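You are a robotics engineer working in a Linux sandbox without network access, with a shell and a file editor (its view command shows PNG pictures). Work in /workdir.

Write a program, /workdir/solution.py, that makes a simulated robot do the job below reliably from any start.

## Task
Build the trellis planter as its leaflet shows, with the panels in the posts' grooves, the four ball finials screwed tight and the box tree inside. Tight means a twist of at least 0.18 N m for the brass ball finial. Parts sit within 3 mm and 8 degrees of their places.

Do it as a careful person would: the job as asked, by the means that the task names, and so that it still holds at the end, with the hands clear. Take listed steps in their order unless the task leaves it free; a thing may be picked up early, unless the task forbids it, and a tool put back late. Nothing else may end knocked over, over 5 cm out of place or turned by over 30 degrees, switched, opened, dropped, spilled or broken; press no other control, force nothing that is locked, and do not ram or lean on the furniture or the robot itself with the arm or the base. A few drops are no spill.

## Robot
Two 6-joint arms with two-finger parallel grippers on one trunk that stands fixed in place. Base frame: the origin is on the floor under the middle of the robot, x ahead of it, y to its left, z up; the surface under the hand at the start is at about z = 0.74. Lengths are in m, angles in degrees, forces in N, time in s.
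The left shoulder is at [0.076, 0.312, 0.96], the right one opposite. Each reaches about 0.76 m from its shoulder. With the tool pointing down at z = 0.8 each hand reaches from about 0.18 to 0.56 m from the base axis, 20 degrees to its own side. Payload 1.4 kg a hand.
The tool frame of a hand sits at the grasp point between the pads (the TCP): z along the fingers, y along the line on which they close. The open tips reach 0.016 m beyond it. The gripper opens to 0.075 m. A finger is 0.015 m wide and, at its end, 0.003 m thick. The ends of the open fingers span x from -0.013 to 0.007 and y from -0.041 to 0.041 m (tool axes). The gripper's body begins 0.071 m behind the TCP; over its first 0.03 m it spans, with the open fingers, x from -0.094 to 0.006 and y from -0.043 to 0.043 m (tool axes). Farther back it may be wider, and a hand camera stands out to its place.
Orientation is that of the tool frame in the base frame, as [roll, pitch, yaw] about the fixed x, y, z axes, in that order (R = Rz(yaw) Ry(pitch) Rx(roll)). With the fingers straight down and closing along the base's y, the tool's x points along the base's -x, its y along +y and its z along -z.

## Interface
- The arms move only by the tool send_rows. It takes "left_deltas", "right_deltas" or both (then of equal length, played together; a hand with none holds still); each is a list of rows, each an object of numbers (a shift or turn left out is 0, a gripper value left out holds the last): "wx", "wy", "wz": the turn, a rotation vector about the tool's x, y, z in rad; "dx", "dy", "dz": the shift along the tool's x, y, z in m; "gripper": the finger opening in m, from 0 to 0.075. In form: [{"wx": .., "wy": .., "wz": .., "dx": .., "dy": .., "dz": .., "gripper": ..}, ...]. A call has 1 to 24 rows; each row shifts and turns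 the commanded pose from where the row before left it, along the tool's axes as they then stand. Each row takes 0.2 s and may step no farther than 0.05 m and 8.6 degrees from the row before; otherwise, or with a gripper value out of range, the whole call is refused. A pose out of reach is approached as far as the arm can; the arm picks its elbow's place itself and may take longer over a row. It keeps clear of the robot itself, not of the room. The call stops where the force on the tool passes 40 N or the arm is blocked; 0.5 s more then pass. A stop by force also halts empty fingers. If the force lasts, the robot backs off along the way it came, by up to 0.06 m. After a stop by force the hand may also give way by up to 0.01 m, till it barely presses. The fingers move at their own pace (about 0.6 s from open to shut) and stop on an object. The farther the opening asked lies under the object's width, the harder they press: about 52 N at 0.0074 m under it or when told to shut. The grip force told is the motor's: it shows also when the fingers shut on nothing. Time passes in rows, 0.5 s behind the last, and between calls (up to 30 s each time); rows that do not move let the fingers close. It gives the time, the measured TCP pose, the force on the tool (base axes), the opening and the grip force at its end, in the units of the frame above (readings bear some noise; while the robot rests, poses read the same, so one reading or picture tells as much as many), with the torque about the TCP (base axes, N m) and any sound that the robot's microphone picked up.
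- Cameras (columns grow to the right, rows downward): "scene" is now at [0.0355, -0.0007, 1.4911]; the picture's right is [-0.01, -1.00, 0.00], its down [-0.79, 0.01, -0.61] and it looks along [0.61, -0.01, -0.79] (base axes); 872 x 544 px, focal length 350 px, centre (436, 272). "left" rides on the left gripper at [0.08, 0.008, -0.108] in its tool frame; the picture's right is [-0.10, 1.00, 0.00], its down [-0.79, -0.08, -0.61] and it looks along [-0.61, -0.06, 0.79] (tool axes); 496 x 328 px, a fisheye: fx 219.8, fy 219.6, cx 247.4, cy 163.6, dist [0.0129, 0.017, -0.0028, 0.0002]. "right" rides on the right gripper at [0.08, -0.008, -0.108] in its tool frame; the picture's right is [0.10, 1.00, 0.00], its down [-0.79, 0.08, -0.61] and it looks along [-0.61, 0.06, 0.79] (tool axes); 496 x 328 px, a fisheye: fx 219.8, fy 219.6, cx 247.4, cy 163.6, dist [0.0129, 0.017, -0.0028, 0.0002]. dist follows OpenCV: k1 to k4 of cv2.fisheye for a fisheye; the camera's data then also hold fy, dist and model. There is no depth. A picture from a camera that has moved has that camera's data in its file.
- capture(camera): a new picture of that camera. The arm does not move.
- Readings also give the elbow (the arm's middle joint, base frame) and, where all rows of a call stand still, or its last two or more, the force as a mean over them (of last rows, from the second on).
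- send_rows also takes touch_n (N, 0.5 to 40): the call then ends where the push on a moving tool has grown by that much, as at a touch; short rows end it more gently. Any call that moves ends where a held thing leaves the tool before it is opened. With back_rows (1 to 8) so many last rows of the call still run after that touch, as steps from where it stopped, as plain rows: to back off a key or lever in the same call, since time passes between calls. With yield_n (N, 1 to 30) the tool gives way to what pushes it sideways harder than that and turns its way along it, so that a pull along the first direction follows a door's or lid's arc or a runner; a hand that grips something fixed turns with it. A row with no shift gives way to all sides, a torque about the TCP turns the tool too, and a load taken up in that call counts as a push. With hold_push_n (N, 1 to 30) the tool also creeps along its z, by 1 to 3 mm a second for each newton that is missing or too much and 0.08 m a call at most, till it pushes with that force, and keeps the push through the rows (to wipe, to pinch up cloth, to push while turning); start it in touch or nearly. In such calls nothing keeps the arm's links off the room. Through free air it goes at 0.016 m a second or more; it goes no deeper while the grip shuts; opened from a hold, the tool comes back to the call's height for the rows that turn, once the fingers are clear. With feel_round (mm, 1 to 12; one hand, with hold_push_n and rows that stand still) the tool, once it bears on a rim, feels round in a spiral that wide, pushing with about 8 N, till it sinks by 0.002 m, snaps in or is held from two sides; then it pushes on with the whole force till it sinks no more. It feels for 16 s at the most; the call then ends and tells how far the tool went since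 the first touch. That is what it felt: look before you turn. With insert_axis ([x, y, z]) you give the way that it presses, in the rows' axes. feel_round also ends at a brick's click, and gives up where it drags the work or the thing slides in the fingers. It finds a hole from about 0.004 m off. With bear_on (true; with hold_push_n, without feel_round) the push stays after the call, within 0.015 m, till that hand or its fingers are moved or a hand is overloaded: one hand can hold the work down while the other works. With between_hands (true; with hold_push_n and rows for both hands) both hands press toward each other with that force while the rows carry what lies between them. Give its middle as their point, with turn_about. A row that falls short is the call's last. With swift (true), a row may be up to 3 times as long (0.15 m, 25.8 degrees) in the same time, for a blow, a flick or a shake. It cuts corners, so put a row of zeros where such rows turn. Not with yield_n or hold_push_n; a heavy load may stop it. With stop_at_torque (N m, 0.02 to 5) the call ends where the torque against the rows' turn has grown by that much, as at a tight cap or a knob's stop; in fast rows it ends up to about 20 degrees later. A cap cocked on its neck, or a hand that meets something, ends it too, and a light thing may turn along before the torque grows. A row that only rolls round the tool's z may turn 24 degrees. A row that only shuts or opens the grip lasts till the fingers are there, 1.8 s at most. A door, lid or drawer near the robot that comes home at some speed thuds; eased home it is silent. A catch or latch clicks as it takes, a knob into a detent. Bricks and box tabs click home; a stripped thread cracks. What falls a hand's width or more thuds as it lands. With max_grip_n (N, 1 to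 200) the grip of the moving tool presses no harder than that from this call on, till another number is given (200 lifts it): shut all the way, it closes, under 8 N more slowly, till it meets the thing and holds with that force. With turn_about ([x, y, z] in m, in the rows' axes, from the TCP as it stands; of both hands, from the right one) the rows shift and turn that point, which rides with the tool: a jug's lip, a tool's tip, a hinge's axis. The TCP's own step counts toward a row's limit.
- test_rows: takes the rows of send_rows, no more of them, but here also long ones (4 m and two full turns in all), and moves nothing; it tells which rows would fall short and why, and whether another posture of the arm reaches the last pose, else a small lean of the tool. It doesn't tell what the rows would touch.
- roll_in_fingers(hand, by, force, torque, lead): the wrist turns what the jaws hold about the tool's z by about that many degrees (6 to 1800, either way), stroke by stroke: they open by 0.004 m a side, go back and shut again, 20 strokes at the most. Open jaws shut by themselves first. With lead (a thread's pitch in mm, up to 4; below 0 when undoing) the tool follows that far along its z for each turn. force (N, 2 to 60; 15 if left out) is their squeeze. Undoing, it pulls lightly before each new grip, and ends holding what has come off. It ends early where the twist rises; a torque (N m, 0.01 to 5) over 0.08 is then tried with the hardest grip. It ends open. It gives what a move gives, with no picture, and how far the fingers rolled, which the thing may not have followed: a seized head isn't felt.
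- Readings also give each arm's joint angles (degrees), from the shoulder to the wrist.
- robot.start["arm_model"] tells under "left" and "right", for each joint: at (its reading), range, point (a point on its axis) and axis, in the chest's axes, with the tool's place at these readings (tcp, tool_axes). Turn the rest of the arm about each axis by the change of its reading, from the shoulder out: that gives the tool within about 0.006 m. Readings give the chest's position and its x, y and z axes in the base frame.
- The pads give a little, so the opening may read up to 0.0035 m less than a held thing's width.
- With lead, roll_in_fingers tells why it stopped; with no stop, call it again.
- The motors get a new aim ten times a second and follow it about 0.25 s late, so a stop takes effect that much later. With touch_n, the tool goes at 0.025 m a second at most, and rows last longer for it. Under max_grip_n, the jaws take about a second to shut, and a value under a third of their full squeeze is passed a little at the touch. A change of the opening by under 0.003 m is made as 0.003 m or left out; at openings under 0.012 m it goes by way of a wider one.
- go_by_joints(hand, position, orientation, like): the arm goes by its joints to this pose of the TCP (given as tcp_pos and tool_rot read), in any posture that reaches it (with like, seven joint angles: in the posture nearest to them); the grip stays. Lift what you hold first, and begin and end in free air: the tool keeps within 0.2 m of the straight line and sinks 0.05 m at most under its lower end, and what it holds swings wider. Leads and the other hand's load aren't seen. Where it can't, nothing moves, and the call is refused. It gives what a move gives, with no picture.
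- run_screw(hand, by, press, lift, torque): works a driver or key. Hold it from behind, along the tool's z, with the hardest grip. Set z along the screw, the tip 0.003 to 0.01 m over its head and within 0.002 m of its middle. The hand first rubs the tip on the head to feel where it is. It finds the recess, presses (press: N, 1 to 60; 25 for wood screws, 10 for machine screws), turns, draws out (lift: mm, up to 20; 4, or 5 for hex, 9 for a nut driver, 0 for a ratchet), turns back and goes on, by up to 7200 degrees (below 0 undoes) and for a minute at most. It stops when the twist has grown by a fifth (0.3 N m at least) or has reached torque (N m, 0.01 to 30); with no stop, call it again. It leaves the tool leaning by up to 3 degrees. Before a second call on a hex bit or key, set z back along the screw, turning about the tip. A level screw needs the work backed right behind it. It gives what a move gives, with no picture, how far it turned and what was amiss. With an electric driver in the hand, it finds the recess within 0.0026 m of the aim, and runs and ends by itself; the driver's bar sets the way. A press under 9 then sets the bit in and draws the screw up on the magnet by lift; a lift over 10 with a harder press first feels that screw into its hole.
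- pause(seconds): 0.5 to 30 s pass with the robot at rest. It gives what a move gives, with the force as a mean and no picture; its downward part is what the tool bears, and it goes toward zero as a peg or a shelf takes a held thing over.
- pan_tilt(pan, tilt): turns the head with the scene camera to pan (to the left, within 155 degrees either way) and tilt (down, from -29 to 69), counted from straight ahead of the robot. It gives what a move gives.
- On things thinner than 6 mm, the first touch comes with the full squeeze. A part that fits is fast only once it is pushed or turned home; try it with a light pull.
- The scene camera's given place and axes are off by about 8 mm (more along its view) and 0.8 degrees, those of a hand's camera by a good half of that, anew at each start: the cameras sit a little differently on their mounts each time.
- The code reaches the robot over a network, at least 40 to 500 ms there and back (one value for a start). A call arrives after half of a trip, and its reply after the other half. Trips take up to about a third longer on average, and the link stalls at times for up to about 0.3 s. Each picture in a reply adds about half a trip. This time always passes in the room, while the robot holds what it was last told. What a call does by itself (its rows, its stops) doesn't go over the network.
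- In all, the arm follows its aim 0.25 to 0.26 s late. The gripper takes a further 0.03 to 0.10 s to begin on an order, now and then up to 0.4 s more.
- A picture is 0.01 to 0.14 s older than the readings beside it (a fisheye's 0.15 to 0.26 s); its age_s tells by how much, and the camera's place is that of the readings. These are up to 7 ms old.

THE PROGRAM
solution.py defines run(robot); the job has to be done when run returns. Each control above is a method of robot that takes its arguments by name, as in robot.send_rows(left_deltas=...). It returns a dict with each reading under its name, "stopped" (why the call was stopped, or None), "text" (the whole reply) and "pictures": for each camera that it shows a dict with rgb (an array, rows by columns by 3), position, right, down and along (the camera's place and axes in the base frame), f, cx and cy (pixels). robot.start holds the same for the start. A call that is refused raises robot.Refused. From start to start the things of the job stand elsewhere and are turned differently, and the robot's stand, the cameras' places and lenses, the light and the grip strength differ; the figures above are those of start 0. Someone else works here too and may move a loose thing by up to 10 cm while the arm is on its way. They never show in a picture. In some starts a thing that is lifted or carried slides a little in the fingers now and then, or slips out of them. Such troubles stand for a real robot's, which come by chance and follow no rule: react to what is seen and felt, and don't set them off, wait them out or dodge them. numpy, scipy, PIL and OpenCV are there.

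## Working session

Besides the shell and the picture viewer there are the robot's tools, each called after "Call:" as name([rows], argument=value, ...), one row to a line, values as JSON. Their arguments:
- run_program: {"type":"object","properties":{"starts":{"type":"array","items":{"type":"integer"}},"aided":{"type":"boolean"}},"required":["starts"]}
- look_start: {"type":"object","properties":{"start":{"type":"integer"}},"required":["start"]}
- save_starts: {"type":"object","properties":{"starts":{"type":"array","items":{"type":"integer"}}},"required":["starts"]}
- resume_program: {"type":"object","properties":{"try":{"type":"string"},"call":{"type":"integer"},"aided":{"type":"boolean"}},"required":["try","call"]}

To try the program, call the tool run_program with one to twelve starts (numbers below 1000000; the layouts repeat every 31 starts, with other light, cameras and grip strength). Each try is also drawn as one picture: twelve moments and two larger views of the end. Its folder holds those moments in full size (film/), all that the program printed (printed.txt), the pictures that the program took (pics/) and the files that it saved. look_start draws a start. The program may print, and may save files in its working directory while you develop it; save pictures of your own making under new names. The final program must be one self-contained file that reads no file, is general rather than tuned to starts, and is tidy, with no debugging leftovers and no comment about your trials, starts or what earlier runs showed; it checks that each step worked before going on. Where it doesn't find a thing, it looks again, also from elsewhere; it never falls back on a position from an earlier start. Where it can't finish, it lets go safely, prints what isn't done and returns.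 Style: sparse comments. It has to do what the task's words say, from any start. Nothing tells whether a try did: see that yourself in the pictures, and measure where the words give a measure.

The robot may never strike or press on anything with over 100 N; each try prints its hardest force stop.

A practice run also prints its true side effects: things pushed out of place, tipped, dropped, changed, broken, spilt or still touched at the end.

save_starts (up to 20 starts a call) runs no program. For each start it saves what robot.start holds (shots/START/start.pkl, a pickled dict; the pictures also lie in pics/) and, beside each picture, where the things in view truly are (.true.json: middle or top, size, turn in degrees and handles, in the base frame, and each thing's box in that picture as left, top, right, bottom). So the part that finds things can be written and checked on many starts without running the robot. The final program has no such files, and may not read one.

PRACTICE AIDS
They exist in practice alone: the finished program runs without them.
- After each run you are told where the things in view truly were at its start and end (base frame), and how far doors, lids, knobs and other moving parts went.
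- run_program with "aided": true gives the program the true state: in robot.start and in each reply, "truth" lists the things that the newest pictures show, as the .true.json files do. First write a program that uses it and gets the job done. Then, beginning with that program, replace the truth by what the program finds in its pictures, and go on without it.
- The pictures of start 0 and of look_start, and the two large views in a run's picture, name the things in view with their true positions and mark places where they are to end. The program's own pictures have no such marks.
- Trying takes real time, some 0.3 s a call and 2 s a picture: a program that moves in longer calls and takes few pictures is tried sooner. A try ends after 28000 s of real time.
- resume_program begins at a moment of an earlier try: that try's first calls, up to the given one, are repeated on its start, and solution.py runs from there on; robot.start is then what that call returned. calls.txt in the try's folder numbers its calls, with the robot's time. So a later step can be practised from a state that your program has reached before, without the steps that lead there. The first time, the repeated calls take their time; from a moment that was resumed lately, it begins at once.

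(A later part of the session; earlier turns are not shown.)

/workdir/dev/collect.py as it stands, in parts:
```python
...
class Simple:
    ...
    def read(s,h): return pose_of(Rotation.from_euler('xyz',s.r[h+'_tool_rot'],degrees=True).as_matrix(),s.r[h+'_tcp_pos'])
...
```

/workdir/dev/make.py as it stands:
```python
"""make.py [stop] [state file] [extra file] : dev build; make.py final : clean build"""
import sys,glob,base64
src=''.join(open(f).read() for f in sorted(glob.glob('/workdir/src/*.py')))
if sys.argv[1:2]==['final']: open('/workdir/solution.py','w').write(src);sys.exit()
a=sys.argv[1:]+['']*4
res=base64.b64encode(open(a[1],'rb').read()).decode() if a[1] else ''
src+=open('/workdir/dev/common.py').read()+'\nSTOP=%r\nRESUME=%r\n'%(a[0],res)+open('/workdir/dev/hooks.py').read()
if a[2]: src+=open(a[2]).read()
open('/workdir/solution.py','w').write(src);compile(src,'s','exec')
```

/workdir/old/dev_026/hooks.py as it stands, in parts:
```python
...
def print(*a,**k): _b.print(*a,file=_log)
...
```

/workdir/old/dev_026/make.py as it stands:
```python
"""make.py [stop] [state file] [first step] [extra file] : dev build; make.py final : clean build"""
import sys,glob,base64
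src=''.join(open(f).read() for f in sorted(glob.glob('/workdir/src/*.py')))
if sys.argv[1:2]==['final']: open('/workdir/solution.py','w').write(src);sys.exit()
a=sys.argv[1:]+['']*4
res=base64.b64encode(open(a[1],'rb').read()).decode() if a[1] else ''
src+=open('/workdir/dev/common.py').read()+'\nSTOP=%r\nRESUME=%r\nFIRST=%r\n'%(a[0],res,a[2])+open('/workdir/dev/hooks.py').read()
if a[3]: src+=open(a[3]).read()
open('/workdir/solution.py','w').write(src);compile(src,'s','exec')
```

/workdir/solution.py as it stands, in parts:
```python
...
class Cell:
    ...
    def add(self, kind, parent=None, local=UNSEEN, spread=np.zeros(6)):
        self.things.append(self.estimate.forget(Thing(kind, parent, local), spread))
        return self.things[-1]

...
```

```bash
cd /workdir; cat src/h_build.py
```

```text
# ---------------------------------------------------------------- the job

BUILD_SPOT, BUILD_SPREAD = np.array([0.32, 0.025]), np.array([0.005, 0.012])
ROD_GRIP, ABOVE_RODS, ABOVE_STUDS = 75 * MM, 78 * MM, STUD_TOP + 13 * MM
HAULED = (doubt((2, 1, 2), (1.5, 2.5, 4)), 0.0), (doubt((4, 2, 4), (3, 5, 8)), 0.08)
CLEARANCES = {'post': 2.0 * MM, 'panel': 1.2 * MM, 'rim': 1.3 * MM, 'finial': 1.2 * MM}
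STUD_LEAD, TREE_LIFT = 5.5 * MM, RIM_TOP - SLAB_TOP + 0.045
SCREW_TORQUE, LEAST_TURNS = 0.26, 4.5
PATIENCE = 50


def corner(index, height):
    """A pose on one of the base's rods; a post there has its grooves facing its neighbours."""
    return turn('z', 90 * index) @ shift(-ROD_OFFSET, -ROD_OFFSET, height)


def side_of(index):
    return turn('z', 90 * index) @ shift(0, -ROD_OFFSET, SLAB_TOP)


class Fitting:
    """A held part's way into its seat on the base, and the search for the hole."""

    def __init__(self, arm, base, seat):
        self.arm, self.part, self.base, self.seat, self.watchers = arm, arm.held, base, seat, [arm]
        self.part.homes[1:] = [Frame(base, seat)]
        self.aside, self.drift = np.zeros(3), np.zeros(3)
        self.spots = table_grid((-6 * MM, 6.1 * MM), (-6 * MM, 6.1 * MM), MM / 2) * [1, 1, 0]
        ahead = unit(self.goal(0)[:3, 0] * [1, 1, 0])
        self.odds = (1 + (self.spots @ ahead / (3 * MM)) ** 2 + (self.spots @ np.cross(UP, ahead) / (2 * MM)) ** 2) ** -2

    @property
    def offset(self):
        return self.part.at - (self.base.pose @ self.seat)[:3, 3]

    @property
    def height(self):
        return self.offset[2]

    def goal(self, height):
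        """The tool's pose that holds the part this far above its seat."""
        return shift(*self.aside + height * UP) @ self.base.pose @ self.seat @ self.arm.hold

    def missed(self):
        """Notes that the hole is not where the part stands. Aims at the likeliest place left, allowing for the arm's drift."""
        gaps = np.linalg.norm((self.spots - self.offset)[:, :2], axis=1)
        self.odds *= 1 - 0.8 * np.exp(-(gaps / CLEARANCES[self.part.kind]) ** 2)
        self.drift += 0.4 * (np.clip(self.offset - self.aside, -4 * MM, 4 * MM) * [1, 1, 0] - self.drift)
        self.aside = self.spots[self.odds.argmax()] - self.drift

    def lower(self, height):
        """Goes down for as long as the part follows. Returns whether it came that low."""
        while self.height > height + 2 * MM:
            before = self.height
            self.arm.line(self.goal(max(before - 25 * MM, height)), free=False, speed=0.01)
            if self.height > before - MM:
                break
        return self.height < height + 8 * MM


class Builder(Searcher):

    def __init__(self, robot):
        super().__init__(robot)
        self.turns, self.tight, self.site, self.shaken = {}, [], None, False
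        self.setbacks = (Trouble, robot.Refused, ValueError, IndexError)

    def loose(self, kind):
        return [thing for thing in self.things if thing.kind == kind and thing.parent is not self.base]

    def prepare(self):
        for arm in self.arms.values():
            self.park(arm)
            self.calibrate(arm)
        self.survey()

    # -------- the base

    def plan_slide(self):
        """A way for the base across the table to where both hands reach all over it."""
        step, grid = 0.01, table_grid((0.22, 0.72), (-0.25, 0.25), 0.01)
        others = np.vstack([thing.skin for thing in self.things if thing not in self.group(self.base)])
        others = np.unique(others[:, :2].round(2), axis=0)
        room = np.abs(grid[:, None, :2] - others).max(2).min(1) - 86 * MM
        room = np.minimum(room, grid[:, 0] - 70 * MM - self.table_edge)
        toll = 1 + np.maximum(25 - room / MM, 0) ** 2 / 60
        lengths = np.linalg.norm(grid[:, None] - grid, axis=2) / step
        graph = np.where(lengths < 2.3, lengths * (toll + toll[:, None]) / 2, 0)
        start = np.linalg.norm(grid - self.base.at, axis=1).argmin()
        cost, previous = dijkstra(graph, indices=start, return_predecessors=True)
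        route = [(cost + toll + (((grid[:, :2] - BUILD_SPOT) / BUILD_SPREAD) ** 2).sum(1)).argmin()]
        while route[0] != start:
            route.insert(0, previous[route[0]])
        return grid[route]

    def askew(self):
        return wrap(yaw_of(self.base.pose), 90)

    def off_site(self, slack=1.0):
        return np.linalg.norm(self.site - self.base.at) > 0.015 * slack or abs(self.askew()) > 10 * slack

    def plan_pull(self, route):
        spots = list(route[::-2][::-1][1:]) + [route[-1]] * 2
        turns = np.minimum(6.0 * np.arange(1, len(spots) + 1), abs(self.askew())) * np.sign(self.askew())
        legs = [standing(*spot, yaw_of(self.base.pose) - by) for spot, by in zip(spots, turns)]
        way, group, options = unit(spots[:3][-1] - self.base.at), self.group(self.base), []
        for arm, rod, quarter, lean in itertools.product(self.arms.values(), range(4), range(4), (20, 30, 40)):
            hold = corner(rod, ROD_GRIP) @ pointing(90 * quarter, lean)
            start = self.base.pose @ hold
            cost = self.strain(arm, [raised(start, ABOVE_RODS)])
            cost += self.strain(arm, [start], 0.03) if cost < UNFIT else 0
            count = 0
            while cost < UNFIT and count < len(legs) and self.strain(arm, [legs[count] @ hold], 0.03, group) < 22:
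                count += 1
            if count >= 2:
                lever = (start[:3, 3] - self.base.at) / ROD_OFFSET
                drift = np.sign(np.cross(lever, way)[2])
                cost += 3 * drift * self.askew() - 8 * lever @ way - 4 * min(count, 6) + lean / 10
                options.append((cost, (arm, hold, legs[:count], drift)))
        return self.cheapest(options)

    def pull(self, arm, hold, legs, drift):
        """Pulls the base by one rod and turns it square, till another rod should take over."""
        self.reach_for(arm, self.base, hold, 0.04, ABOVE_RODS * UP)
        arm.grip(0)
        if arm.gap < 5 * MM:
            raise Trouble('the fingers missed the rod')
        self.attach(arm, self.base, inv(hold))
        lead = np.zeros(6)
        try:
            for leg in legs:
                lead = arm.haul(leg @ hold, lead)
                self.track(self.picture(arm), arm.palm, self.group(self.base), HAULED)
                if drift * self.askew() > 7 or apart(leg, self.base.pose)[0] > 0.05:
                    break
        finally:
            self.let_go(arm, None, levelled(self.base.pose), doubt((5, 5, 0.3), (0.1, 0.1, 3)), 0.04)
            arm.rise(ABOVE_RODS)
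        self.look(arm, self.base)

    def slide_base(self):
        for _ in range(10):
            route = self.plan_slide()
            self.site = route[-1]
            if not self.off_site():
                return
            self.pull(*self.plan_pull(route))
        raise Trouble('the base does not come within reach')

    # -------- fitting a held part

    def watch(self, fit):
        """Brings the free hand to where its camera sees the face of a panel above its grooves."""
        arm, place = self.other(fit.arm), self.base.pose @ fit.seat
        busy = KDTree(np.vstack([self.hand_points(fit.arm, fit.goal(height)) for height in (0, 0.07, 0.14)]))
        spot, options = apply(place, POST_LENGTH * UP), []
        for way in itertools.product(range(-45, 46, 15), (35, 45, 55), (0.12, 0.15), (-0.7, -0.35, 0, 0.35, 0.7)):
            pose = self.sighting(arm, spot, *way)
            sight = spot - apply(pose, arm.camera.local[:3, 3])
            gap = busy.query(self.hand_points(arm, pose)[::3])[0].min() / MM
            cost = 100 * np.linalg.norm(sight) - 30 * abs(unit(sight) @ place[:3, 1]) + max(75 - gap, 0) ** 2 / 30
            options.append((cost + self.strain(arm, [pose], FULL_OPENING) if gap > 45 else UNFIT, pose))
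        pose = self.cheapest(options)
        if fit.part.at[1] * SIGN[fit.arm.side] < 0.2:
            self.park(fit.arm)
        self.fly(arm, pose, FULL_OPENING)
        arm.line(pose)
        fit.watchers.append(arm)

    def check(self, fit):
        for arm in fit.watchers:
            self.look(arm, self.base, fit.arm)

    def approach(self, arm, seat, height):
        fit = Fitting(arm, self.base, seat)
        if fit.part.kind == 'panel':
            self.watch(fit)
        self.fly(arm, fit.goal(height))
        arm.line(fit.goal(height))
        self.check(fit)
        return fit

    def leave(self, fit, lift=0.045, spread=SEATED):
        """Lets go, draws the hand back and checks that the part sits where it should."""
        part = fit.part
        try:
            self.let_go(fit.arm, self.base, fit.seat, spread)
            fit.arm.rise(lift)
            seen = max(agreement([Edges(self.look(arm, self.base), part, self.screens()).measure(1.4)]) for arm in fit.watchers)
            if seen < 0.44 or not in_place(part.local[:3, 3] - fit.seat[:3, 3]):
                raise Trouble(f'the {part.kind} does not sit in its place')
        except Trouble:
            self.mistrust(part)
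            raise

    def slide_in(self, arm, seat, entry, release=MM):
        """Lowers a part over rods or into grooves, which it first meets `entry` above its seat."""
        hover = max(entry + 20 * MM, ABOVE_STUDS - seat[2, 3])
        fit = self.approach(arm, seat, hover)
        for _ in range(10):
            arm.line(fit.goal(hover), fit.goal(entry + 11 * MM), free=False)
            self.check(fit)
            if fit.height < entry + 18 * MM:
                arm.line(fit.goal(entry + 4 * MM), fit.goal(entry - 9 * MM), free=False)
                self.check(fit)
            if fit.height < entry - 4 * MM and tilt_of(fit.part.pose) < 4 and fit.lower(release):
                return self.leave(fit)
            fit.missed()
            arm.rise(hover - fit.height, free=False)
            self.check(fit)
        raise Trouble(f'the {fit.part.kind} does not go in')

    def thread_on(self, arm, seat):
        """Dabs a finial on its stud, here and there, till it sinks well below where it has felt the tip."""
        fit, tip = self.approach(arm, seat, STUD_LEAD + 20 * MM), STUD_LEAD
        for attempt in range(40):
            arm.line(fit.goal(tip + (6 if attempt % 4 else 11) * MM), free=False)
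            if attempt % 4 == 0:
                self.look(arm, self.base)
            arm.line(fit.goal(tip + 3 * MM), fit.goal(tip - 9.5 * MM), free=False)
            if fit.height < tip - MM:
                self.look(arm, self.base)
                if fit.height < tip - 3 * MM:
                    return self.leave(fit, 0.03)
            tip += 0.3 * (np.clip(fit.height, STUD_LEAD, STUD_LEAD + 4 * MM) - tip)
            fit.missed()
        raise Trouble('the finial does not go on')

    def centre_in(self, arm, seat):
        """Lowers the tree through the rim, and sets it down again till it stands in the middle."""
        fit = self.approach(arm, seat, TREE_LIFT - 0.01)
        for height in (110 * MM, 75 * MM, 35 * MM):
            arm.line(fit.goal(height))
            self.look(arm, self.base)
        for tolerance in np.linspace(1.3, 2.5, 12) * MM:
            for height in (10 * MM, -MM):
                arm.line(fit.goal(height), free=False)
                self.look(arm, self.base)
            aside = fit.offset * [1, 1, 0]
            if fit.height < 4.5 * MM and np.linalg.norm(aside) < tolerance:
                return self.leave(fit, 0.02, doubt((2, 2, 2), (0.2, 0.2, 2)))
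            fit.aside = np.clip(fit.aside - 0.4 * aside, -6 * MM, 6 * MM)
        raise Trouble('the tree does not come to the middle')

    # -------- choosing a part, a hand and a hold

    def plan(self, kind, seats, ways):
        """The nearest part that can be had, and the best of its ways that leaves a fitting seat for each of the rest."""
        taken = [thing.local[:2, 3] for thing in self.group(self.base) if thing.kind == kind]
        seats = [seat for seat in seats if all(np.linalg.norm(seat[:2, 3] - spot) > 0.02 for spot in taken)]
        queue = sorted((part for part in self.loose(kind) if not fallen(part)), key=lambda part: part.at[0])
        for first in queue:
            parts = sorted(queue, key=lambda part: part is not first)
            options = [list(ways(part, seats, parts[:k + 1])) for k, part in enumerate(parts)]
            table = np.full((len(parts), len(seats)), UNFIT)
            for row, choices in zip(table, options):
                for cost, index, _ in choices:
                    row[index] = min(row[index], cost)
            best = linear_sum_assignment(table)[1][0]
            with suppress(OutOfReach):
                return first, self.cheapest((cost, choice) for cost, index, choice in options[0] if index == best)
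        self.focus = queue[0]
        raise OutOfReach(f'neither hand can get at a {kind}')

    def post_ways(self, post, seats, gone):
        for arm, quarter, lean in itertools.product(self.arms.values(), range(4), (10, 15, 20, 25, 30, 35)):
            hold = shift(z=POST_LENGTH - 7 * MM) @ pointing(90 * quarter, lean) @ shift(x=3 * MM)
            cost = self.grasping(arm, post, hold, gone, 0.05) + lean / 5
            for index, seat in enumerate(seats) if cost < UNFIT else ():
                place = self.base.pose @ seat @ hold
                total = cost + self.strain(arm, [raised(place, STUD_TOP - SLAB_TOP + 0.02)])
                for release in (0.002, 0.008, 0.014, 0.022) if total < UNFIT else ():
                    yield (total + self.strain(arm, [raised(place, release)], 0.04) + release * 700,
                           index, (arm, hold, seat, release))

    def panel_ways(self, panel, seats, gone):
        slants = range(-48, 49, 8) if panel.stray else range(0, 25, 4)
        for arm, half, lean, slant in itertools.product(self.arms.values(), range(2), (0, 10, 20), slants):
            depth = (19 if abs(slant) <= 4 else 12) * MM
            hold = shift(z=PANEL_HEIGHT - depth) @ pointing(180 * half, lean) @ shift(3 * MM, 0, -16 * MM)
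            hinge = shift(z=PANEL_HEIGHT - depth / 2)
            outward = np.sign((panel.at - shoulder(arm.side)) @ panel.pose[:3, 1])
            grasp = hinge @ turn('x', outward * slant) @ inv(hinge) @ hold
            cost = self.grasping(arm, panel, grasp, gone, 0.03)
            for (index, seat), flip in itertools.product(enumerate(seats), (0, 180)) if cost < UNFIT else ():
                place = self.base.pose @ seat @ turn('z', flip) @ hold
                total = cost + 2 * abs(slant) + lean / 5 + self.strain(arm, [raised(place, ABOVE_STUDS - SLAB_TOP)])
                if total < UNFIT:
                    yield (total + self.strain(arm, [place], 0.024),
                           index, (arm, hold, grasp if slant else None, seat @ turn('z', flip)))

    def rim_ways(self, rim, seats, gone):
        for arm, bar, half, lean in itertools.product(self.arms.values(), range(4), range(2), (0, 10, 20, 30)):
            hold = turn('z', 90 * bar) @ shift(0, -57.5 * MM, MM) @ pointing(180 * half, lean) @ shift(z=-16 * MM)
            cost = self.grasping(arm, rim, hold, [rim, self.rest], 0.05)
            for quarter in range(4) if cost < UNFIT else ():
                seat = seats[0] @ turn('z', 90 * quarter)
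                place = self.base.pose @ seat @ hold
                total = cost + lean / 5 + apart(place, rim.pose @ hold)[1] / 30
                yield total + self.strain(arm, [place, raised(place, 0.05)]), 0, (arm, hold, seat)

    def round_ways(self, holds, lift, part, seats, gone):
        """Ways to take a round part and set it down with the hand pointing about away from its shoulder."""
        for arm, (toll, hold), swing in itertools.product(self.arms.values(), holds, (0, -25, 25, -50, 50, -80, 80)):
            hold = turn('z', bearing(arm.side, part.at) + swing - yaw_of(part.pose)) @ hold
            cost = self.grasping(arm, part, hold, gone, 0.06)
            for (index, seat), aside in itertools.product(enumerate(seats), (0, -30, 30)) if cost < UNFIT else ():
                spot = self.base.pose @ seat
                seat = seat @ turn('z', bearing(arm.side, spot[:3, 3]) + aside - heading(spot @ hold))
                place = self.base.pose @ seat @ hold
                total = cost + toll + (abs(swing) + abs(aside)) / 10 + self.strain(arm, [raised(place, lift)])
                yield total + self.strain(arm, [place], OPENINGS[part.kind], gone), index, (arm, hold, seat)

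    # -------- the leaflet's steps

    def fetch_post(self):
        post, (arm, hold, seat, release) = self.plan('post', [corner(i, SLAB_TOP) for i in range(4)], self.post_ways)
        self.take(arm, post, hold, partial(self.slide_in, arm, seat, STUD_TOP - SLAB_TOP, release))

    def fetch_panel(self):
        panel, (arm, hold, grasp, seat) = self.plan('panel', [side_of(i) for i in range(4)], self.panel_ways)
        self.take(arm, panel, hold, partial(self.slide_in, arm, seat, POST_LENGTH), grasp)

    def fetch_rim(self):
        rim, (arm, hold, seat) = self.plan('rim', [shift(z=POST_TOP)], self.rim_ways)
        self.take(arm, rim, hold, partial(self.slide_in, arm, seat, STUD_TOP - POST_TOP))

    def fetch_finial(self):
        holds = [(lean / 5, shift(z=BALL_HEIGHT) @ pointing(0, lean) @ shift(3 * MM, 0, -6 * MM)) for lean in (0, 15, 30, 40)]
        seats = [corner(i, STUD_TOP - STUD_LEAD) for i in range(4)]
        finial, (arm, hold, seat) = self.plan('finial', seats, partial(self.round_ways, holds, 0.03))
        self.turns[finial] = 0.0
        self.take(arm, finial, hold, partial(self.thread_on, arm, seat))

    def fetch_tree(self):
        holds = [(abs(lean - 40) / 5, shift(z=CROWN_HEIGHT) @ pointing(0, lean) @ shift(x=6 * MM)) for lean in range(20, 70, 10)]
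        tree, (arm, hold, seat) = self.plan('tree', [shift(z=SLAB_TOP)], partial(self.round_ways, holds, TREE_LIFT))
        self.take(arm, tree, hold, partial(self.centre_in, arm, seat))

    def tighten(self):
        """Turns a finial down till it meets the torque twice running and goes no farther."""
        finial = min((finial for finial in self.finials if finial not in self.tight), key=lambda finial: finial.at[1])
        self.focus, options = finial, []
        for arm, lean in itertools.product(self.arms.values(), (0, 3, 6)):
            yaw = bearing(arm.side, finial.at) - yaw_of(finial.pose)
            hold = shift(z=BALL_HEIGHT) @ pointing(yaw, lean) @ shift(z=-5 * MM)
            cost = self.strain(arm, [finial.pose @ turn('z', by) @ hold for by in (-20, 0, 20)]) + lean
            options.append((cost + 100 * np.linalg.norm(shoulder(arm.side) - finial.at), (arm, hold)))
        (arm, hold), met, stalls = self.cheapest(options), False, 0
        for _ in range(30):
            height = max(STUD_TOP - STUD_LEAD - self.turns[finial] * THREAD_PITCH, RIM_TOP)
            finial.local = levelled(finial.local, height)
            finial.homes = [Frame(self.base, finial.local)]
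            self.estimate.forget(finial, doubt((0.3, 0.3, 0.5), 0))
            if apart(arm.pose, finial.pose @ hold)[0] > 0.06:
                self.clear_way(arm)
                self.fly(arm, finial.pose @ hold, OPENINGS['finial'])
            arm.line(raised(finial.pose @ hold, 0.015), opening=OPENINGS['finial'])
            self.look(arm, self.base)
            arm.settle(finial.pose @ hold)
            rolled, tight = arm.roll(1260, SCREW_TORQUE)
            self.turns[finial] += rolled / 360
            arm.grip(OPENINGS['finial'])
            stalls = stalls + 1 if rolled < 60 else 0
            if met and tight and stalls and self.turns[finial] > LEAST_TURNS:
                self.tight.append(finial)
                return arm.rise(0.03)
            if stalls > 3:
                break
            met = tight
        raise Trouble('the finial does not come tight')

    # -------- keeping on

    def mistrust(self, part):
        """Has a part looked for again."""
        part.homes = part.homes or [Frame(part.parent, part.local)]
        part.parent, part.local, part.sure, part.stray = None, part.pose, False, True

    def free_hands(self):
        """Notes what has been dropped, opens empty fingers and lifts the hands off the work."""
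        for arm in self.arms.values():
            part = arm.held
            if arm.has_dropped:
                self.detach(arm, None, levelled(part.pose), np.zeros(6))
                self.mistrust(part)
            arm.tries += 1
            arm.grip(0 if arm.held else np.clip(arm.gap + 0.012, 0.03, FULL_OPENING))
            if self.lowest(arm, arm.pose) < TABLE + 0.2:
                arm.rise(0.035, free=False)

    def regroup(self):
        self.free_hands()
        part, self.focus = self.focus, None
        if part and self.failures >= 2 and all(arm.held is not part for arm in self.arms.values()):
            self.mistrust(part)
        self.survey()
        self.shaken = False

    def pick_up(self, parts, fetch):
        """Fetches one of the parts for its seat. If none can be had as it is, one that has fallen is set right."""
        steps = [fetch] * (not all(map(fallen, parts)))
        for part in parts:
            if part.stray and part.kind in GRIP_HEIGHTS:
                steps.insert(0 if fallen(part) and self.failures % 3 == 2 else len(steps), partial(self.stand_up, part))
        for step in steps[:-1]:
            with suppress(OutOfReach):
                return step()
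        steps[-1]()

    def next_step(self):
        """What to do now, or None once the planter is finished."""
        if self.shaken:
            return self.regroup
        if not self.base.sure:
            return self.prepare
        for arm in self.arms.values():
            if arm.held:
                return arm.errand if arm.tries < 3 or arm.held.kind == 'panel' else partial(self.set_down, arm)
        bare = len(self.group(self.base)) == 1
        if self.site is None or self.off_site(1 + self.failures / 3 if bare else 3) and (bare or self.failures % 2 == 0):
            return self.slide_base
        for kind, fetch in (('post', self.fetch_post), ('panel', self.fetch_panel), ('rim', self.fetch_rim),
                            ('finial', self.fetch_finial), ('tree', self.fetch_tree)):
            parts = self.loose(kind)
            unsure = [part for part in parts if not part.sure]
            if kind == 'tree' and len(self.tight) < len(self.finials):
                return self.tighten
            if unsure:
                return partial(self.seek, unsure[0])
            if parts:
                return partial(self.pick_up, parts, fetch)
        if not all(map(at_side, self.arms.values())):
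            return self.clear_way

    def build(self):
        """Works till the planter is finished, or till too many steps in a row have brought it no further."""
        best, idle, reason = 0, 0, None
        while step := self.next_step():
            if idle > PATIENCE:
                return self.give_up(reason)
            try:
                step()
            except self.setbacks as trouble:
                self.shaken, self.failures, reason = True, self.failures + 1, trouble
            done, idle = len(self.group(self.base)) + len(self.tight), idle + 1
            if done > best and not self.shaken:
                best, idle, self.failures, self.focus, self.balked = done, 0, 0, None, []

    def give_up(self, reason):
        steps = [self.free_hands] + [partial(self.set_down, arm) for arm in self.arms.values() if arm.held] + [self.clear_way]
        for step in steps:
            with suppress(*self.setbacks):
                step()
        left = [f'{len(self.loose(kind))} x {kind} to fit' for kind in MASSES if self.loose(kind)]
        left += [f'{len(self.finials) - len(self.tight)} x finial to tighten'] * (len(self.tight) < len(self.finials))
        print(f'Stopped because {reason}. Not done:', ', '.join(left) or 'parking the arms')


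def run(robot):
    Builder(robot).build()
```

```bash
cd /workdir; python dev/make.py final; python -m pyflakes solution.py 2>&1 | head; awk 'length>120{print FILENAME": "FNR": "length}' src/*.py | wc -l; for f in src/*.py; do awk -v f=$f 'length>120{print f":"FNR":"length": "$0}' $f; done
python - <<'E'
import ast,re,collections
s=open('/workdir/solution.py').read();t=ast.parse(s)
names=collections.Counter(re.findall(r'[A-Za-z_]\w*',s))
defs=set()
for n in ast.walk(t):
    if isinstance(n,(ast.FunctionDef,ast.ClassDef)): defs.add(n.name)
    if isinstance(n,ast.Name) and isinstance(n.ctx,ast.Store): defs.add(n.id)
    if isinstance(n,ast.Attribute) and isinstance(n.ctx,ast.Store): defs.add(n.attr)
    if isinstance(n,ast.arg): defs.add(n.arg)
    if isinstance(n,ast.alias): defs.add(n.name)
print('once only:',[d for d in defs if names[d]<2])
for f in ast.walk(t):
    if isinstance(f,ast.FunctionDef):
        loads={n.id for n in ast.walk(f) if isinstance(n,ast.Name) and isinstance(n.ctx,ast.Load)}
        st={n.id for n in ast.walk(f) if isinstance(n,ast.Name) and isinstance(n.ctx,ast.Store)}|{a.arg for a in f.args.args}
        u=st-loads-{'_','self'}
        if u: print(f.name,u)
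al={n.attr for n in ast.walk(t) if isinstance(n,ast.Attribute) and isinstance(n.ctx,ast.Load)}
print('attrs never read',{n.attr for n in ast.walk(t) if isinstance(n,ast.Attribute) and isinstance(n.ctx,ast.Store)}-al)
E
grep -n "print(\|open(\|truth\|start [0-9]\|trial" solution.py
```

```text
python3.13: No module named pyflakes
26
src/b_shapes.py:34:123:         rows = [np.r_[(np.array(centre) + radius * np.r_[way, 0]) * MM, -way[1], way[0], 0, face, outward * way, 0, weight]
src/b_shapes.py:189:121:     shape.solid([[*c, BALL_HEIGHT / MM + z] for z, r in ((-11.5, 5), (-5, 11.4), (5, 11.4), (11.5, 5)) for c in ring(r)])
src/b_shapes.py:208:122:     shape.solid([[*c, CROWN_HEIGHT / MM + z] for z, r in ((-25, 10), (-11, 24.5), (11, 24.5), (25, 10)) for c in ring(r)])
src/f_cell.py:127:125:         places = [pose @ shift(y=opening / 2), pose @ shift(y=-opening / 2), pose, pose @ arm.housing.local, arm.wrist(pose)]
src/f_cell.py:130:122:         for shape, place, reach, sink in zip(shapes, places, (0.14, 0.14, 0.22, 0.07, 0.15), (10 * MM, 10 * MM, 0, 0, 0)):
src/f_cell.py:217:126:         """Parks the other hand, or both. The hand that came last leaves first; if it cannot, the other one does next time."""
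src/f_cell.py:245:123:         """Picks a part up for an errand. Where it must be met at a slant, as `grasp`, it settles into `hold` once free."""
src/g_search.py:63:130:         ways = [standing(0, 0, REST_TOP * (root is self.rim), yaw_of(root.pose) + yaw) for yaw in range(-span // 2, span // 2, 6)]
src/g_search.py:84:130:         pairs = [(i, j) for i, j in zip(*linear_sum_assignment(np.sqrt(gaps))) if gaps[i][j] < FARTHEST_MOVE or not balls[i].sure]
src/g_search.py:130:131:         for arm, aside, lift, lean in itertools.product(self.arms.values(), range(-70, 71, 35), (0, 0.05, 0.1, 0.15), (0, 20, 35)):
src/g_search.py:135:129:             cost += 30 * np.any([thing.hides(eye, points) for thing in self.others(part) if thing.kind in MASSES], axis=0).mean()
src/g_search.py:168:121:             best, steps = np.tile(best, 25), random.normal(0, stride * MM, (3000, 6)) * (np.arange(3000) >= 120)[:, None]
src/g_search.py:174:125:         """Fits a part to the views, changing nothing. Returns the fit's merit, its share of confirmed edges and its pose."""
src/g_search.py:200:125:         starts += [(home.pose, UPRIGHT) for home in part.homes if np.linalg.norm(centre_of(part, home.pose) - centre) < 0.06]
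src/g_search.py:242:123:         spots += sorted(table_grid((0.28, 0.65), (-0.42, 0.43), 0.14), key=lambda spot: np.linalg.norm(spot - part.at))[:6]
src/g_search.py:266:131:                 cost = self.strain(arm, [pose @ hold], OPENINGS[part.kind], [part]) + self.strain(arm, [raised(pose @ hold, 0.06)])
src/g_search.py:297:126:         level = max((turn('z', roll) @ turn('y', -tilt_of(part.pose)) for roll in rolls), key=lambda T: (part.pose @ T)[2, 2])
src/g_search.py:302:125:         options = [(cost + min((toll for toll, _ in self.landings(arm, part, hold, spots[arm])), default=UNFIT), (arm, hold))
src/h_build.py:32:121:         self.odds = (1 + (self.spots @ ahead / (3 * MM)) ** 2 + (self.spots @ np.cross(UP, ahead) / (2 * MM)) ** 2) ** -2
src/h_build.py:47:127:         """Notes that the hole is not where the part stands. Aims at the likeliest place left, allowing for the arm's drift."""
src/h_build.py:191:128:             seen = max(agreement([Edges(self.look(arm, self.base), part, self.screens()).measure(1.4)]) for arm in fit.watchers)
src/h_build.py:250:121:         """The nearest part that can be had, and the best of its ways that leaves a fitting seat for each of the rest."""
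src/h_build.py:331:126:         holds = [(lean / 5, shift(z=BALL_HEIGHT) @ pointing(0, lean) @ shift(3 * MM, 0, -6 * MM)) for lean in (0, 15, 30, 40)]
src/h_build.py:338:129:         holds = [(abs(lean - 40) / 5, shift(z=CROWN_HEIGHT) @ pointing(0, lean) @ shift(x=6 * MM)) for lean in range(20, 70, 10)]
src/h_build.py:423:121:         if self.site is None or self.off_site(1 + self.failures / 3 if bare else 3) and (bare or self.failures % 2 == 0):
src/h_build.py:453:126:         steps = [self.free_hands] + [partial(self.set_down, arm) for arm in self.arms.values() if arm.held] + [self.clear_way]
once only: ['numpy', 'run']
places {'score'}
rim_ways {'gone'}
attrs never read set()
2131:        print(f'Stopped because {reason}. Not done:', ', '.join(left) or 'parking the arms')
```

```bash
cd /workdir; ls runs | tail -30; ls runs/034_start92; grep -n "tree" runs/034_start92/log.txt | tail -20; cat dev/hooks.py | head -120
```

```text
032_start86
032_start87
032_start88
032_start89
032_start90
032_start91
033_start80
033_start81
033_start82
033_start83
033_start84
033_start85
033_start86
033_start87
033_start88
033_start89
033_start90
033_start91
034_start100
034_start101
034_start102
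034_start103
034_start92
034_start93
034_start94
034_start95
034_start96
034_start97
034_start98
034_start99
calls.txt
film
film.png
log.txt
look001.pkl
look002.pkl
look003.pkl
look004.pkl
look005.pkl
look006.pkl
look007.pkl
look008.pkl
look009.pkl
look010.pkl
look011.pkl
look012.pkl
look013.pkl
look014.pkl
look016.pkl
look017.pkl
look018.pkl
look019.pkl
look020.pkl
look021.pkl
look022.pkl
look024.pkl
look026.pkl
look028.pkl
look029.pkl
look030.pkl
look031.pkl
look032.pkl
look034.pkl
look036.pkl
look037.pkl
look038.pkl
look039.pkl
look040.pkl
look041.pkl
look043.pkl
look045.pkl
look046.pkl
look047.pkl
look048.pkl
look049.pkl
look050.pkl
look052.pkl
look054.pkl
look055.pkl
look056.pkl
look057.pkl
look058.pkl
look060.pkl
look061.pkl
look063.pkl
look064.pkl
look065.pkl
look066.pkl
look067.pkl
look068.pkl
look069.pkl
look070.pkl
look071.pkl
look072.pkl
look073.pkl
look074.pkl
look075.pkl
look076.pkl
look077.pkl
look078.pkl
look079.pkl
look080.pkl
look081.pkl
look082.pkl
look084.pkl
look085.pkl
look086.pkl
look087.pkl
look088.pkl
look089.pkl
look091.pkl
look092.pkl
look093.pkl
look094.pkl
look095.pkl
look096.pkl
look097.pkl
look098.pkl
look099.pkl
look100.pkl
look101.pkl
look102.pkl
look103.pkl
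look104.pkl
look105.pkl
look106.pkl
look107.pkl
look108.pkl
look109.pkl
look110.pkl
look111.pkl
look112.pkl
look113.pkl
look114.pkl
look115.pkl
look116.pkl
look117.pkl
look118.pkl
look119.pkl
look120.pkl
look121.pkl
look122.pkl
look123.pkl
look124.pkl
look125.pkl
look126.pkl
look127.pkl
look128.pkl
look129.pkl
look130.pkl
look131.pkl
look132.pkl
look133.pkl
look134.pkl
look135.pkl
look136.pkl
look137.pkl
look138.pkl
look139.pkl
look140.pkl
look141.pkl
look142.pkl
look143.pkl
look144.pkl
look145.pkl
look146.pkl
look149.pkl
look150.pkl
look151.pkl
look152.pkl
look153.pkl
look155.pkl
look156.pkl
look157.pkl
look158.pkl
look160.pkl
look161.pkl
look162.pkl
look163.pkl
look164.pkl
look165.pkl
look166.pkl
look167.pkl
look168.pkl
look169.pkl
look170.pkl
look171.pkl
look172.pkl
look173.pkl
look175.pkl
look176.pkl
look177.pkl
look178.pkl
look180.pkl
look181.pkl
look182.pkl
look183.pkl
look184.pkl
look185.pkl
look186.pkl
look187.pkl
look188.pkl
look189.pkl
look190.pkl
look191.pkl
look192.pkl
look193.pkl
look194.pkl
look195.pkl
look196.pkl
look198.pkl
look199.pkl
look201.pkl
look202.pkl
look204.pkl
look205.pkl
look206.pkl
look208.pkl
look209.pkl
look210.pkl
look211.pkl
look212.pkl
look214.pkl
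look215.pkl
look218.pkl
look219.pkl
look222.pkl
look223.pkl
look226.pkl
look227.pkl
look228.pkl
look229.pkl
look230.pkl
look233.pkl
look234.pkl
look236.pkl
look237.pkl
look239.pkl
look240.pkl
look242.pkl
look243.pkl
look244.pkl
look245.pkl
look246.pkl
look248.pkl
look249.pkl
look251.pkl
look252.pkl
look254.pkl
look255.pkl
look257.pkl
look258.pkl
look259.pkl
look260.pkl
look261.pkl
look262.pkl
look263.pkl
look264.pkl
look265.pkl
look266.pkl
look267.pkl
look268.pkl
look269.pkl
look270.pkl
look271.pkl
look272.pkl
look273.pkl
look274.pkl
look275.pkl
look276.pkl
look277.pkl
look278.pkl
look279.pkl
look280.pkl
look281.pkl
look284.pkl
look287.pkl
look288.pkl
look291.pkl
look292.pkl
look293.pkl
look295.pkl
look296.pkl
look299.pkl
look300.pkl
look303.pkl
look304.pkl
look307.pkl
moves.pkl
pics
printed.txt
solution.py
state_0000.bin
state_0014.bin
state_0133.bin
state_0147.bin
state_0165.bin
state_0177.bin
state_0193.bin
state_0205.bin
state_0221.bin
state_0235.bin
state_0252.bin
state_0266.bin
state_0289.bin
state_0304.bin
state_0327.bin
state_0342.bin
state_0364.bin
state_0379.bin
state_0400.bin
state_0413.bin
state_0426.bin
state_0436.bin
state_0448.bin
state_0459.bin
state_0471.bin
state_0484.bin
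state_0496.bin
state_0508.bin
state_0520.bin
state_0547.bin
state_0605.bin
state_0634.bin
state_0663.bin
state_0675.bin
state_0694.bin
535:   look 284 call 679 tree 0.63 moved [ 0.4  0.2 -0.3] [ 0. -0. -0.] (0.2s)
536:   look 285 call 679 tree 0.63 moved [0. 0. 0.] [0. 0. 0.] (0.2s)
537:   look 286 call 679 tree 0.62 moved [0. 0. 0.] [0. 0. 0.] (0.3s)
540:   look 288 call 681 tree 0.63 moved [ 0.2  0.  -0.1] [-0.  -0.1 -0. ] (0.2s)
541:   look 289 call 681 tree 0.63 moved [0. 0. 0.] [0. 0. 0.] (0.2s)
542:   look 290 call 681 tree 0.61 moved [0. 0. 0.] [0. 0. 0.] (0.3s)
545:   look 292 call 683 tree 0.60 moved [ 0.1  0.  -0. ] [ 0. -0. -0.] (0.2s)
546:   look 293 call 683 tree 0.65 moved [0.9 0.1 0.2] [ 0.1 -0.5 -0. ] (0.2s)
547:   look 294 call 683 tree 0.62 moved [0. 0. 0.] [0. 0. 0.] (0.3s)
550:   look 296 call 685 tree 0.66 moved [-0.5 -0.1  0. ] [-0.   0.2 -0. ] (0.2s)
551:   look 297 call 685 tree 0.65 moved [0. 0. 0.] [0. 0. 0.] (0.2s)
552:   look 298 call 685 tree 0.65 moved [0. 0. 0.] [0. 0. 0.] (0.3s)
555:   look 300 call 687 tree 0.70 moved [-0.3 -0.   0.1] [-0.   0.1 -0. ] (0.2s)
556:   look 301 call 687 tree 0.70 moved [0. 0. 0.] [0. 0. 0.] (0.2s)
557:   look 302 call 687 tree 0.73 moved [0. 0. 0.] [0. 0. 0.] (0.3s)
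560:   look 304 call 689 tree 0.69 moved [-0.4 -0.1  0.1] [-0.   0.1 -0. ] (0.2s)
561:   look 305 call 689 tree 0.70 moved [0. 0. 0.] [0. 0. 0.] (0.2s)
562:   look 306 call 689 tree 0.69 moved [0. 0. 0.] [0. 0. 0.] (0.3s)
564:   look 307 call 694 base+finial+panel+post+rim+tree 0.87 moved [-1.1 -0.8 -2.3] [-0.2  0.2 -0.1] (1.1s)
566:seated tree [0.3 0.3 1.7 | -0.0 0.0 0.0] 

import traceback
_G={'truth':{},'troubles':[]}
import builtins as _b, sys as _sys
_log=open('log.txt','w',buffering=1)
def log(*a): _b.print(*a,file=_log)
class _Stop(Exception): pass
class _Rec:
    def __init__(s,robot):
        s._r=robot;s.start=robot.start;s.Refused=robot.Refused;s.n=0
    def __getattr__(s,name):
        f=getattr(s._r,name)
        def call(**k):
            try: r=f(**k)
            except s.Refused as e: log('   !! REFUSED',name,e);raise
            s.n+=1
            ex=[l for l in r.get('text','').split('\n') if l and not l.startswith(('time:','stops so far','left_','right_','chest','head pan','left joints allow','right joints allow'))]
            if name!='capture' and (ex or r.get('stopped')): log('   !!',s.n,name,r.get('stopped'),ex)
            if name=='capture': _G['pic']=s.n
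            if r.get('truth') is not None: _G['truth']=r['truth']
            if 'right_force' in r: _G['last']=r
            return r
        return call
def truth_of(thing,base=None):
    if not _G['truth']: return ''
    kind=thing.kind
    h={'post':.043,'panel':.0425,'rim':.005,'finial':.0165,'tree':.0975,'base':.0665}[kind]
    c=apply(thing.pose,[0,0,h]);T=[t for t in _G['truth'] if kind in t['name']]
    if not T: return ''
    t=min(T,key=lambda t:np.linalg.norm(t['centre']-c))
    b=[t for t in _G['truth'] if t['name']=='slate base']
    if base is None or not b: return 'mine %s TRUE %s yaw %s tilt %s'%(c.round(3),t['centre'],t['yaw'],t['tilt'])
    B=standing(*b[0]['centre'][:2],TABLE+h,b[0]['yaw'])
    return 'TRUE %s yaw %.0f tilt %s'%(np.round(apply(inv(B),t['centre'])*1000,1),wrap(t['yaw']-b[0]['yaw'],90),t['tilt'])
def _dump(job,view,bodies,screens,kinds,a):
    pickle.dump(dict(after=dumps((job,view.camera,bodies,screens)),png=cv2.imencode('.png',view.rgb.astype(np.uint8))[1],focal=view.focal,centre=view.centre,dist=view.dist,truth=_G['truth'],kinds=kinds,a=a),open('look%03d.pkl'%_G['k'],'wb'))
_find=Estimate.find
def _find2(self,view,bodies,screens,least):
    if _G.get('quiet'): return _find(self,view,bodies,screens,least)
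    job=_G['job'];_G['k']=_G.get('k',0)+1
    before=[inv(view.camera.pose)@b.pose for b in bodies[:1]];t0=_time.process_time()
    a=_find(self,view,bodies,screens,least)
    kinds='+'.join(sorted({getattr(b,'kind','finger') for b in bodies}))
    d=step_between(before[0]@bodies[0].pivot,inv(view.camera.pose)@bodies[0].pose@bodies[0].pivot)
    log('   look %d call %d %s %.2f moved %s %s (%.1fs)'%(_G['k'],job.robot.n,kinds,a,np.round(d[:3]*1000,1),np.round(np.degrees(d[3:]),1),_time.process_time()-t0))
    if a>=least or _G.get('k0')!=job.robot.n: _dump(job,view,bodies,screens,kinds,a)
    _G['k0']=job.robot.n
    return a
Estimate.find=_find2
def _wrap(cls,name,before=None,after=None):
    f=getattr(cls,name)
    def g(self,*a,**k):
        if before: before(self,*a,**k)
        r=f(self,*a,**k)
        if after: after(self,r,*a,**k)
        return r
    g.__name__=name;setattr(cls,name,g)
def _note(tag,fit):
    fresh=_G.get('pic')==_G['job'].robot.n
    log(tag,np.round(fit.aside[:2]*1000,1),np.round(fit.offset*1000,1),'tilt %.1f'%tilt_of(fit.part.pose),truth_of(fit.part,fit.base) if fresh else '')
_wrap(Fitting,'__init__',after=lambda s,r,*a:_G.update(fit=s))
_wrap(Fitting,'missed',before=lambda s:_note('missed',s))
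_wrap(Fitting,'lower',after=lambda s,r,h:_note('down',s))
_wrap(Builder,'check',after=lambda s,r,fit:_note('seen',fit))
_wrap(Cell,'look',after=lambda s,r,arm,*a,**k:len(a)<2 and _G.get('fit') and _G['fit'].part is arm.held and _note('seen',_G['fit']))
_wrap(Cell,'take',before=lambda s,arm,part,hold,errand,grasp=None:log('way',arm.side,part.kind,brief(part.pose),'tool',brief(part.pose@(hold if grasp is None else grasp))),after=lambda s,r,arm,*a:log('gap',arm.gap))
_wrap(Cell,'attach',before=lambda *a:_G.update(fit=None))
_wrap(Builder,'leave',after=lambda s,r,fit,*a:log('seated',fit.part.kind,brief(inv(fit.seat)@fit.part.local),truth_of(fit.part,s.base)))
_agreement=agreement
def agreement(sets):
    a=_agreement(sets)
    if _sys._getframe(1).f_code.co_name=='<genexpr>': log('   confirmed %.2f of %.0f'%(a,sets[0].extent()))
    return a
_wrap(Builder,'pull',before=lambda s,arm,hold,legs,drift:log('pull',arm.side,brief(hold),len(legs),drift,brief(s.base.pose)))
_wrap(Arm,'roll',after=lambda s,r,*a:log('rolled',r,truth_of(_G['job'].focus,_G['job'].base)))
_wrap(Arm,'settle',after=lambda s,r,goal:log('settled',s.side,np.round(step_between(s.pose,goal)[:3]*1000,1),'q',s.joints.round()))
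_wrap(Searcher,'suppose',before=lambda *a:_G.update(quiet=1),after=lambda s,r,views,part,pose,*a:(_G.update(quiet=0),log('      fit',brief(pose),'->',brief(r[2]),'%.2f merit %.1f'%(r[1],r[0]))))
_wrap(Searcher,'guess',after=lambda s,r,views,part,spot:log('   guess',centre_of(part,r[0]).round(3),'tilt %.0f score %.2f'%(tilt_of(r[0]),r[1])))
def _peered(s,r,part,spot,earlier):
    arm=s.latest
    _G['k']+=1;log('peer',_G['k'],arm.side,spot.round(3),brief(arm.pose));_dump(s,r,[part],s.screens(),'peer',0)
_wrap(Searcher,'peer',after=_peered)
_wrap(Searcher,'interpret',after=lambda s,r,part,pose:log('FOUND',part.kind,part.parent and part.parent.kind,brief(part.pose),'tilt %.0f'%tilt_of(part.pose),truth_of(part)))
_wrap(Searcher,'stand_up',before=lambda s,part:log('STAND_UP',part.kind))
_cheapest=Cell.cheapest
def _cheapest2(self,options):
    options=list(options);log('cost %.0f of %d'%(min([o[0] for o in options],default=-1),sum(o[0]<UNFIT for o in options)));return _cheapest(self,options)
Cell.cheapest=_cheapest2
_follow=Arm.follow
_moves=[]
def _follow2(self,path,**k):
    start=self.joints;sag,fr=self.sag.copy(),self.friction.copy()
    try: return _follow(self,path,**k)
    finally: _moves.append(dict(side=self.side,start=start,path=np.array(path),end=self.joints,sag=sag,friction=fr,k=k,n=_G['job'].robot.n,held=self.held and self.held.kind,force=np.r_[_G['last'][self.side+'_force'],_G['last'][self.side+'_moment']]))
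Arm.follow=_follow2
_next=Builder.next_step
def _next2(job):
    step=_next(job)
    if not step: log('== end call',job.robot.n);return
    name=getattr(step,'func',step).__name__
    if name=='pick_up': name=step.args[1].__name__
    done=len(job.group(job.base))+len(job.tight)-1
    _G['name']='%s/%d'%(name,done)
    log('==',_G['name'],'call',job.robot.n,'t %.0f'%_G.get('last',{}).get('time',0),'real %.0f'%(_time.time()-_G['t0']))
    open('state_%04d.bin'%job.robot.n,'wb').write(dumps((job,job.robot.n)))
    if STOP in(_G['name'],name) or _G.get('stop') and _G['stop'](job,name): raise _Stop
    def logged():
        try: step()
        except Exception as e:
            _G['troubles'].append(_G['name']+': '+str(e));log('TROUBLE',_G['name'],e,'call',job.robot.n);traceback.print_exc(file=_log,limit=-4)
            log('gaps',[a.gap for a in job.arms.values()],'q',[a.joints.round() for a in job.arms.values()],'truth',[(t['name'][-8:],t['centre'],t['yaw'],t['tilt']) for t in _G['truth']])
            raise
    return logged
Builder.next_step=_next2
import warnings;warnings.simplefilter('ignore')
def scenario(job): pass
def run(robot):
    np.set_printoptions(suppress=True,linewidth=200,precision=3)
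    rec=_Rec(robot);_G['t0']=_time.time()
    if RESUME: job,rec.n=loads(base64.b64decode(RESUME),rec);_G['k']=500
```

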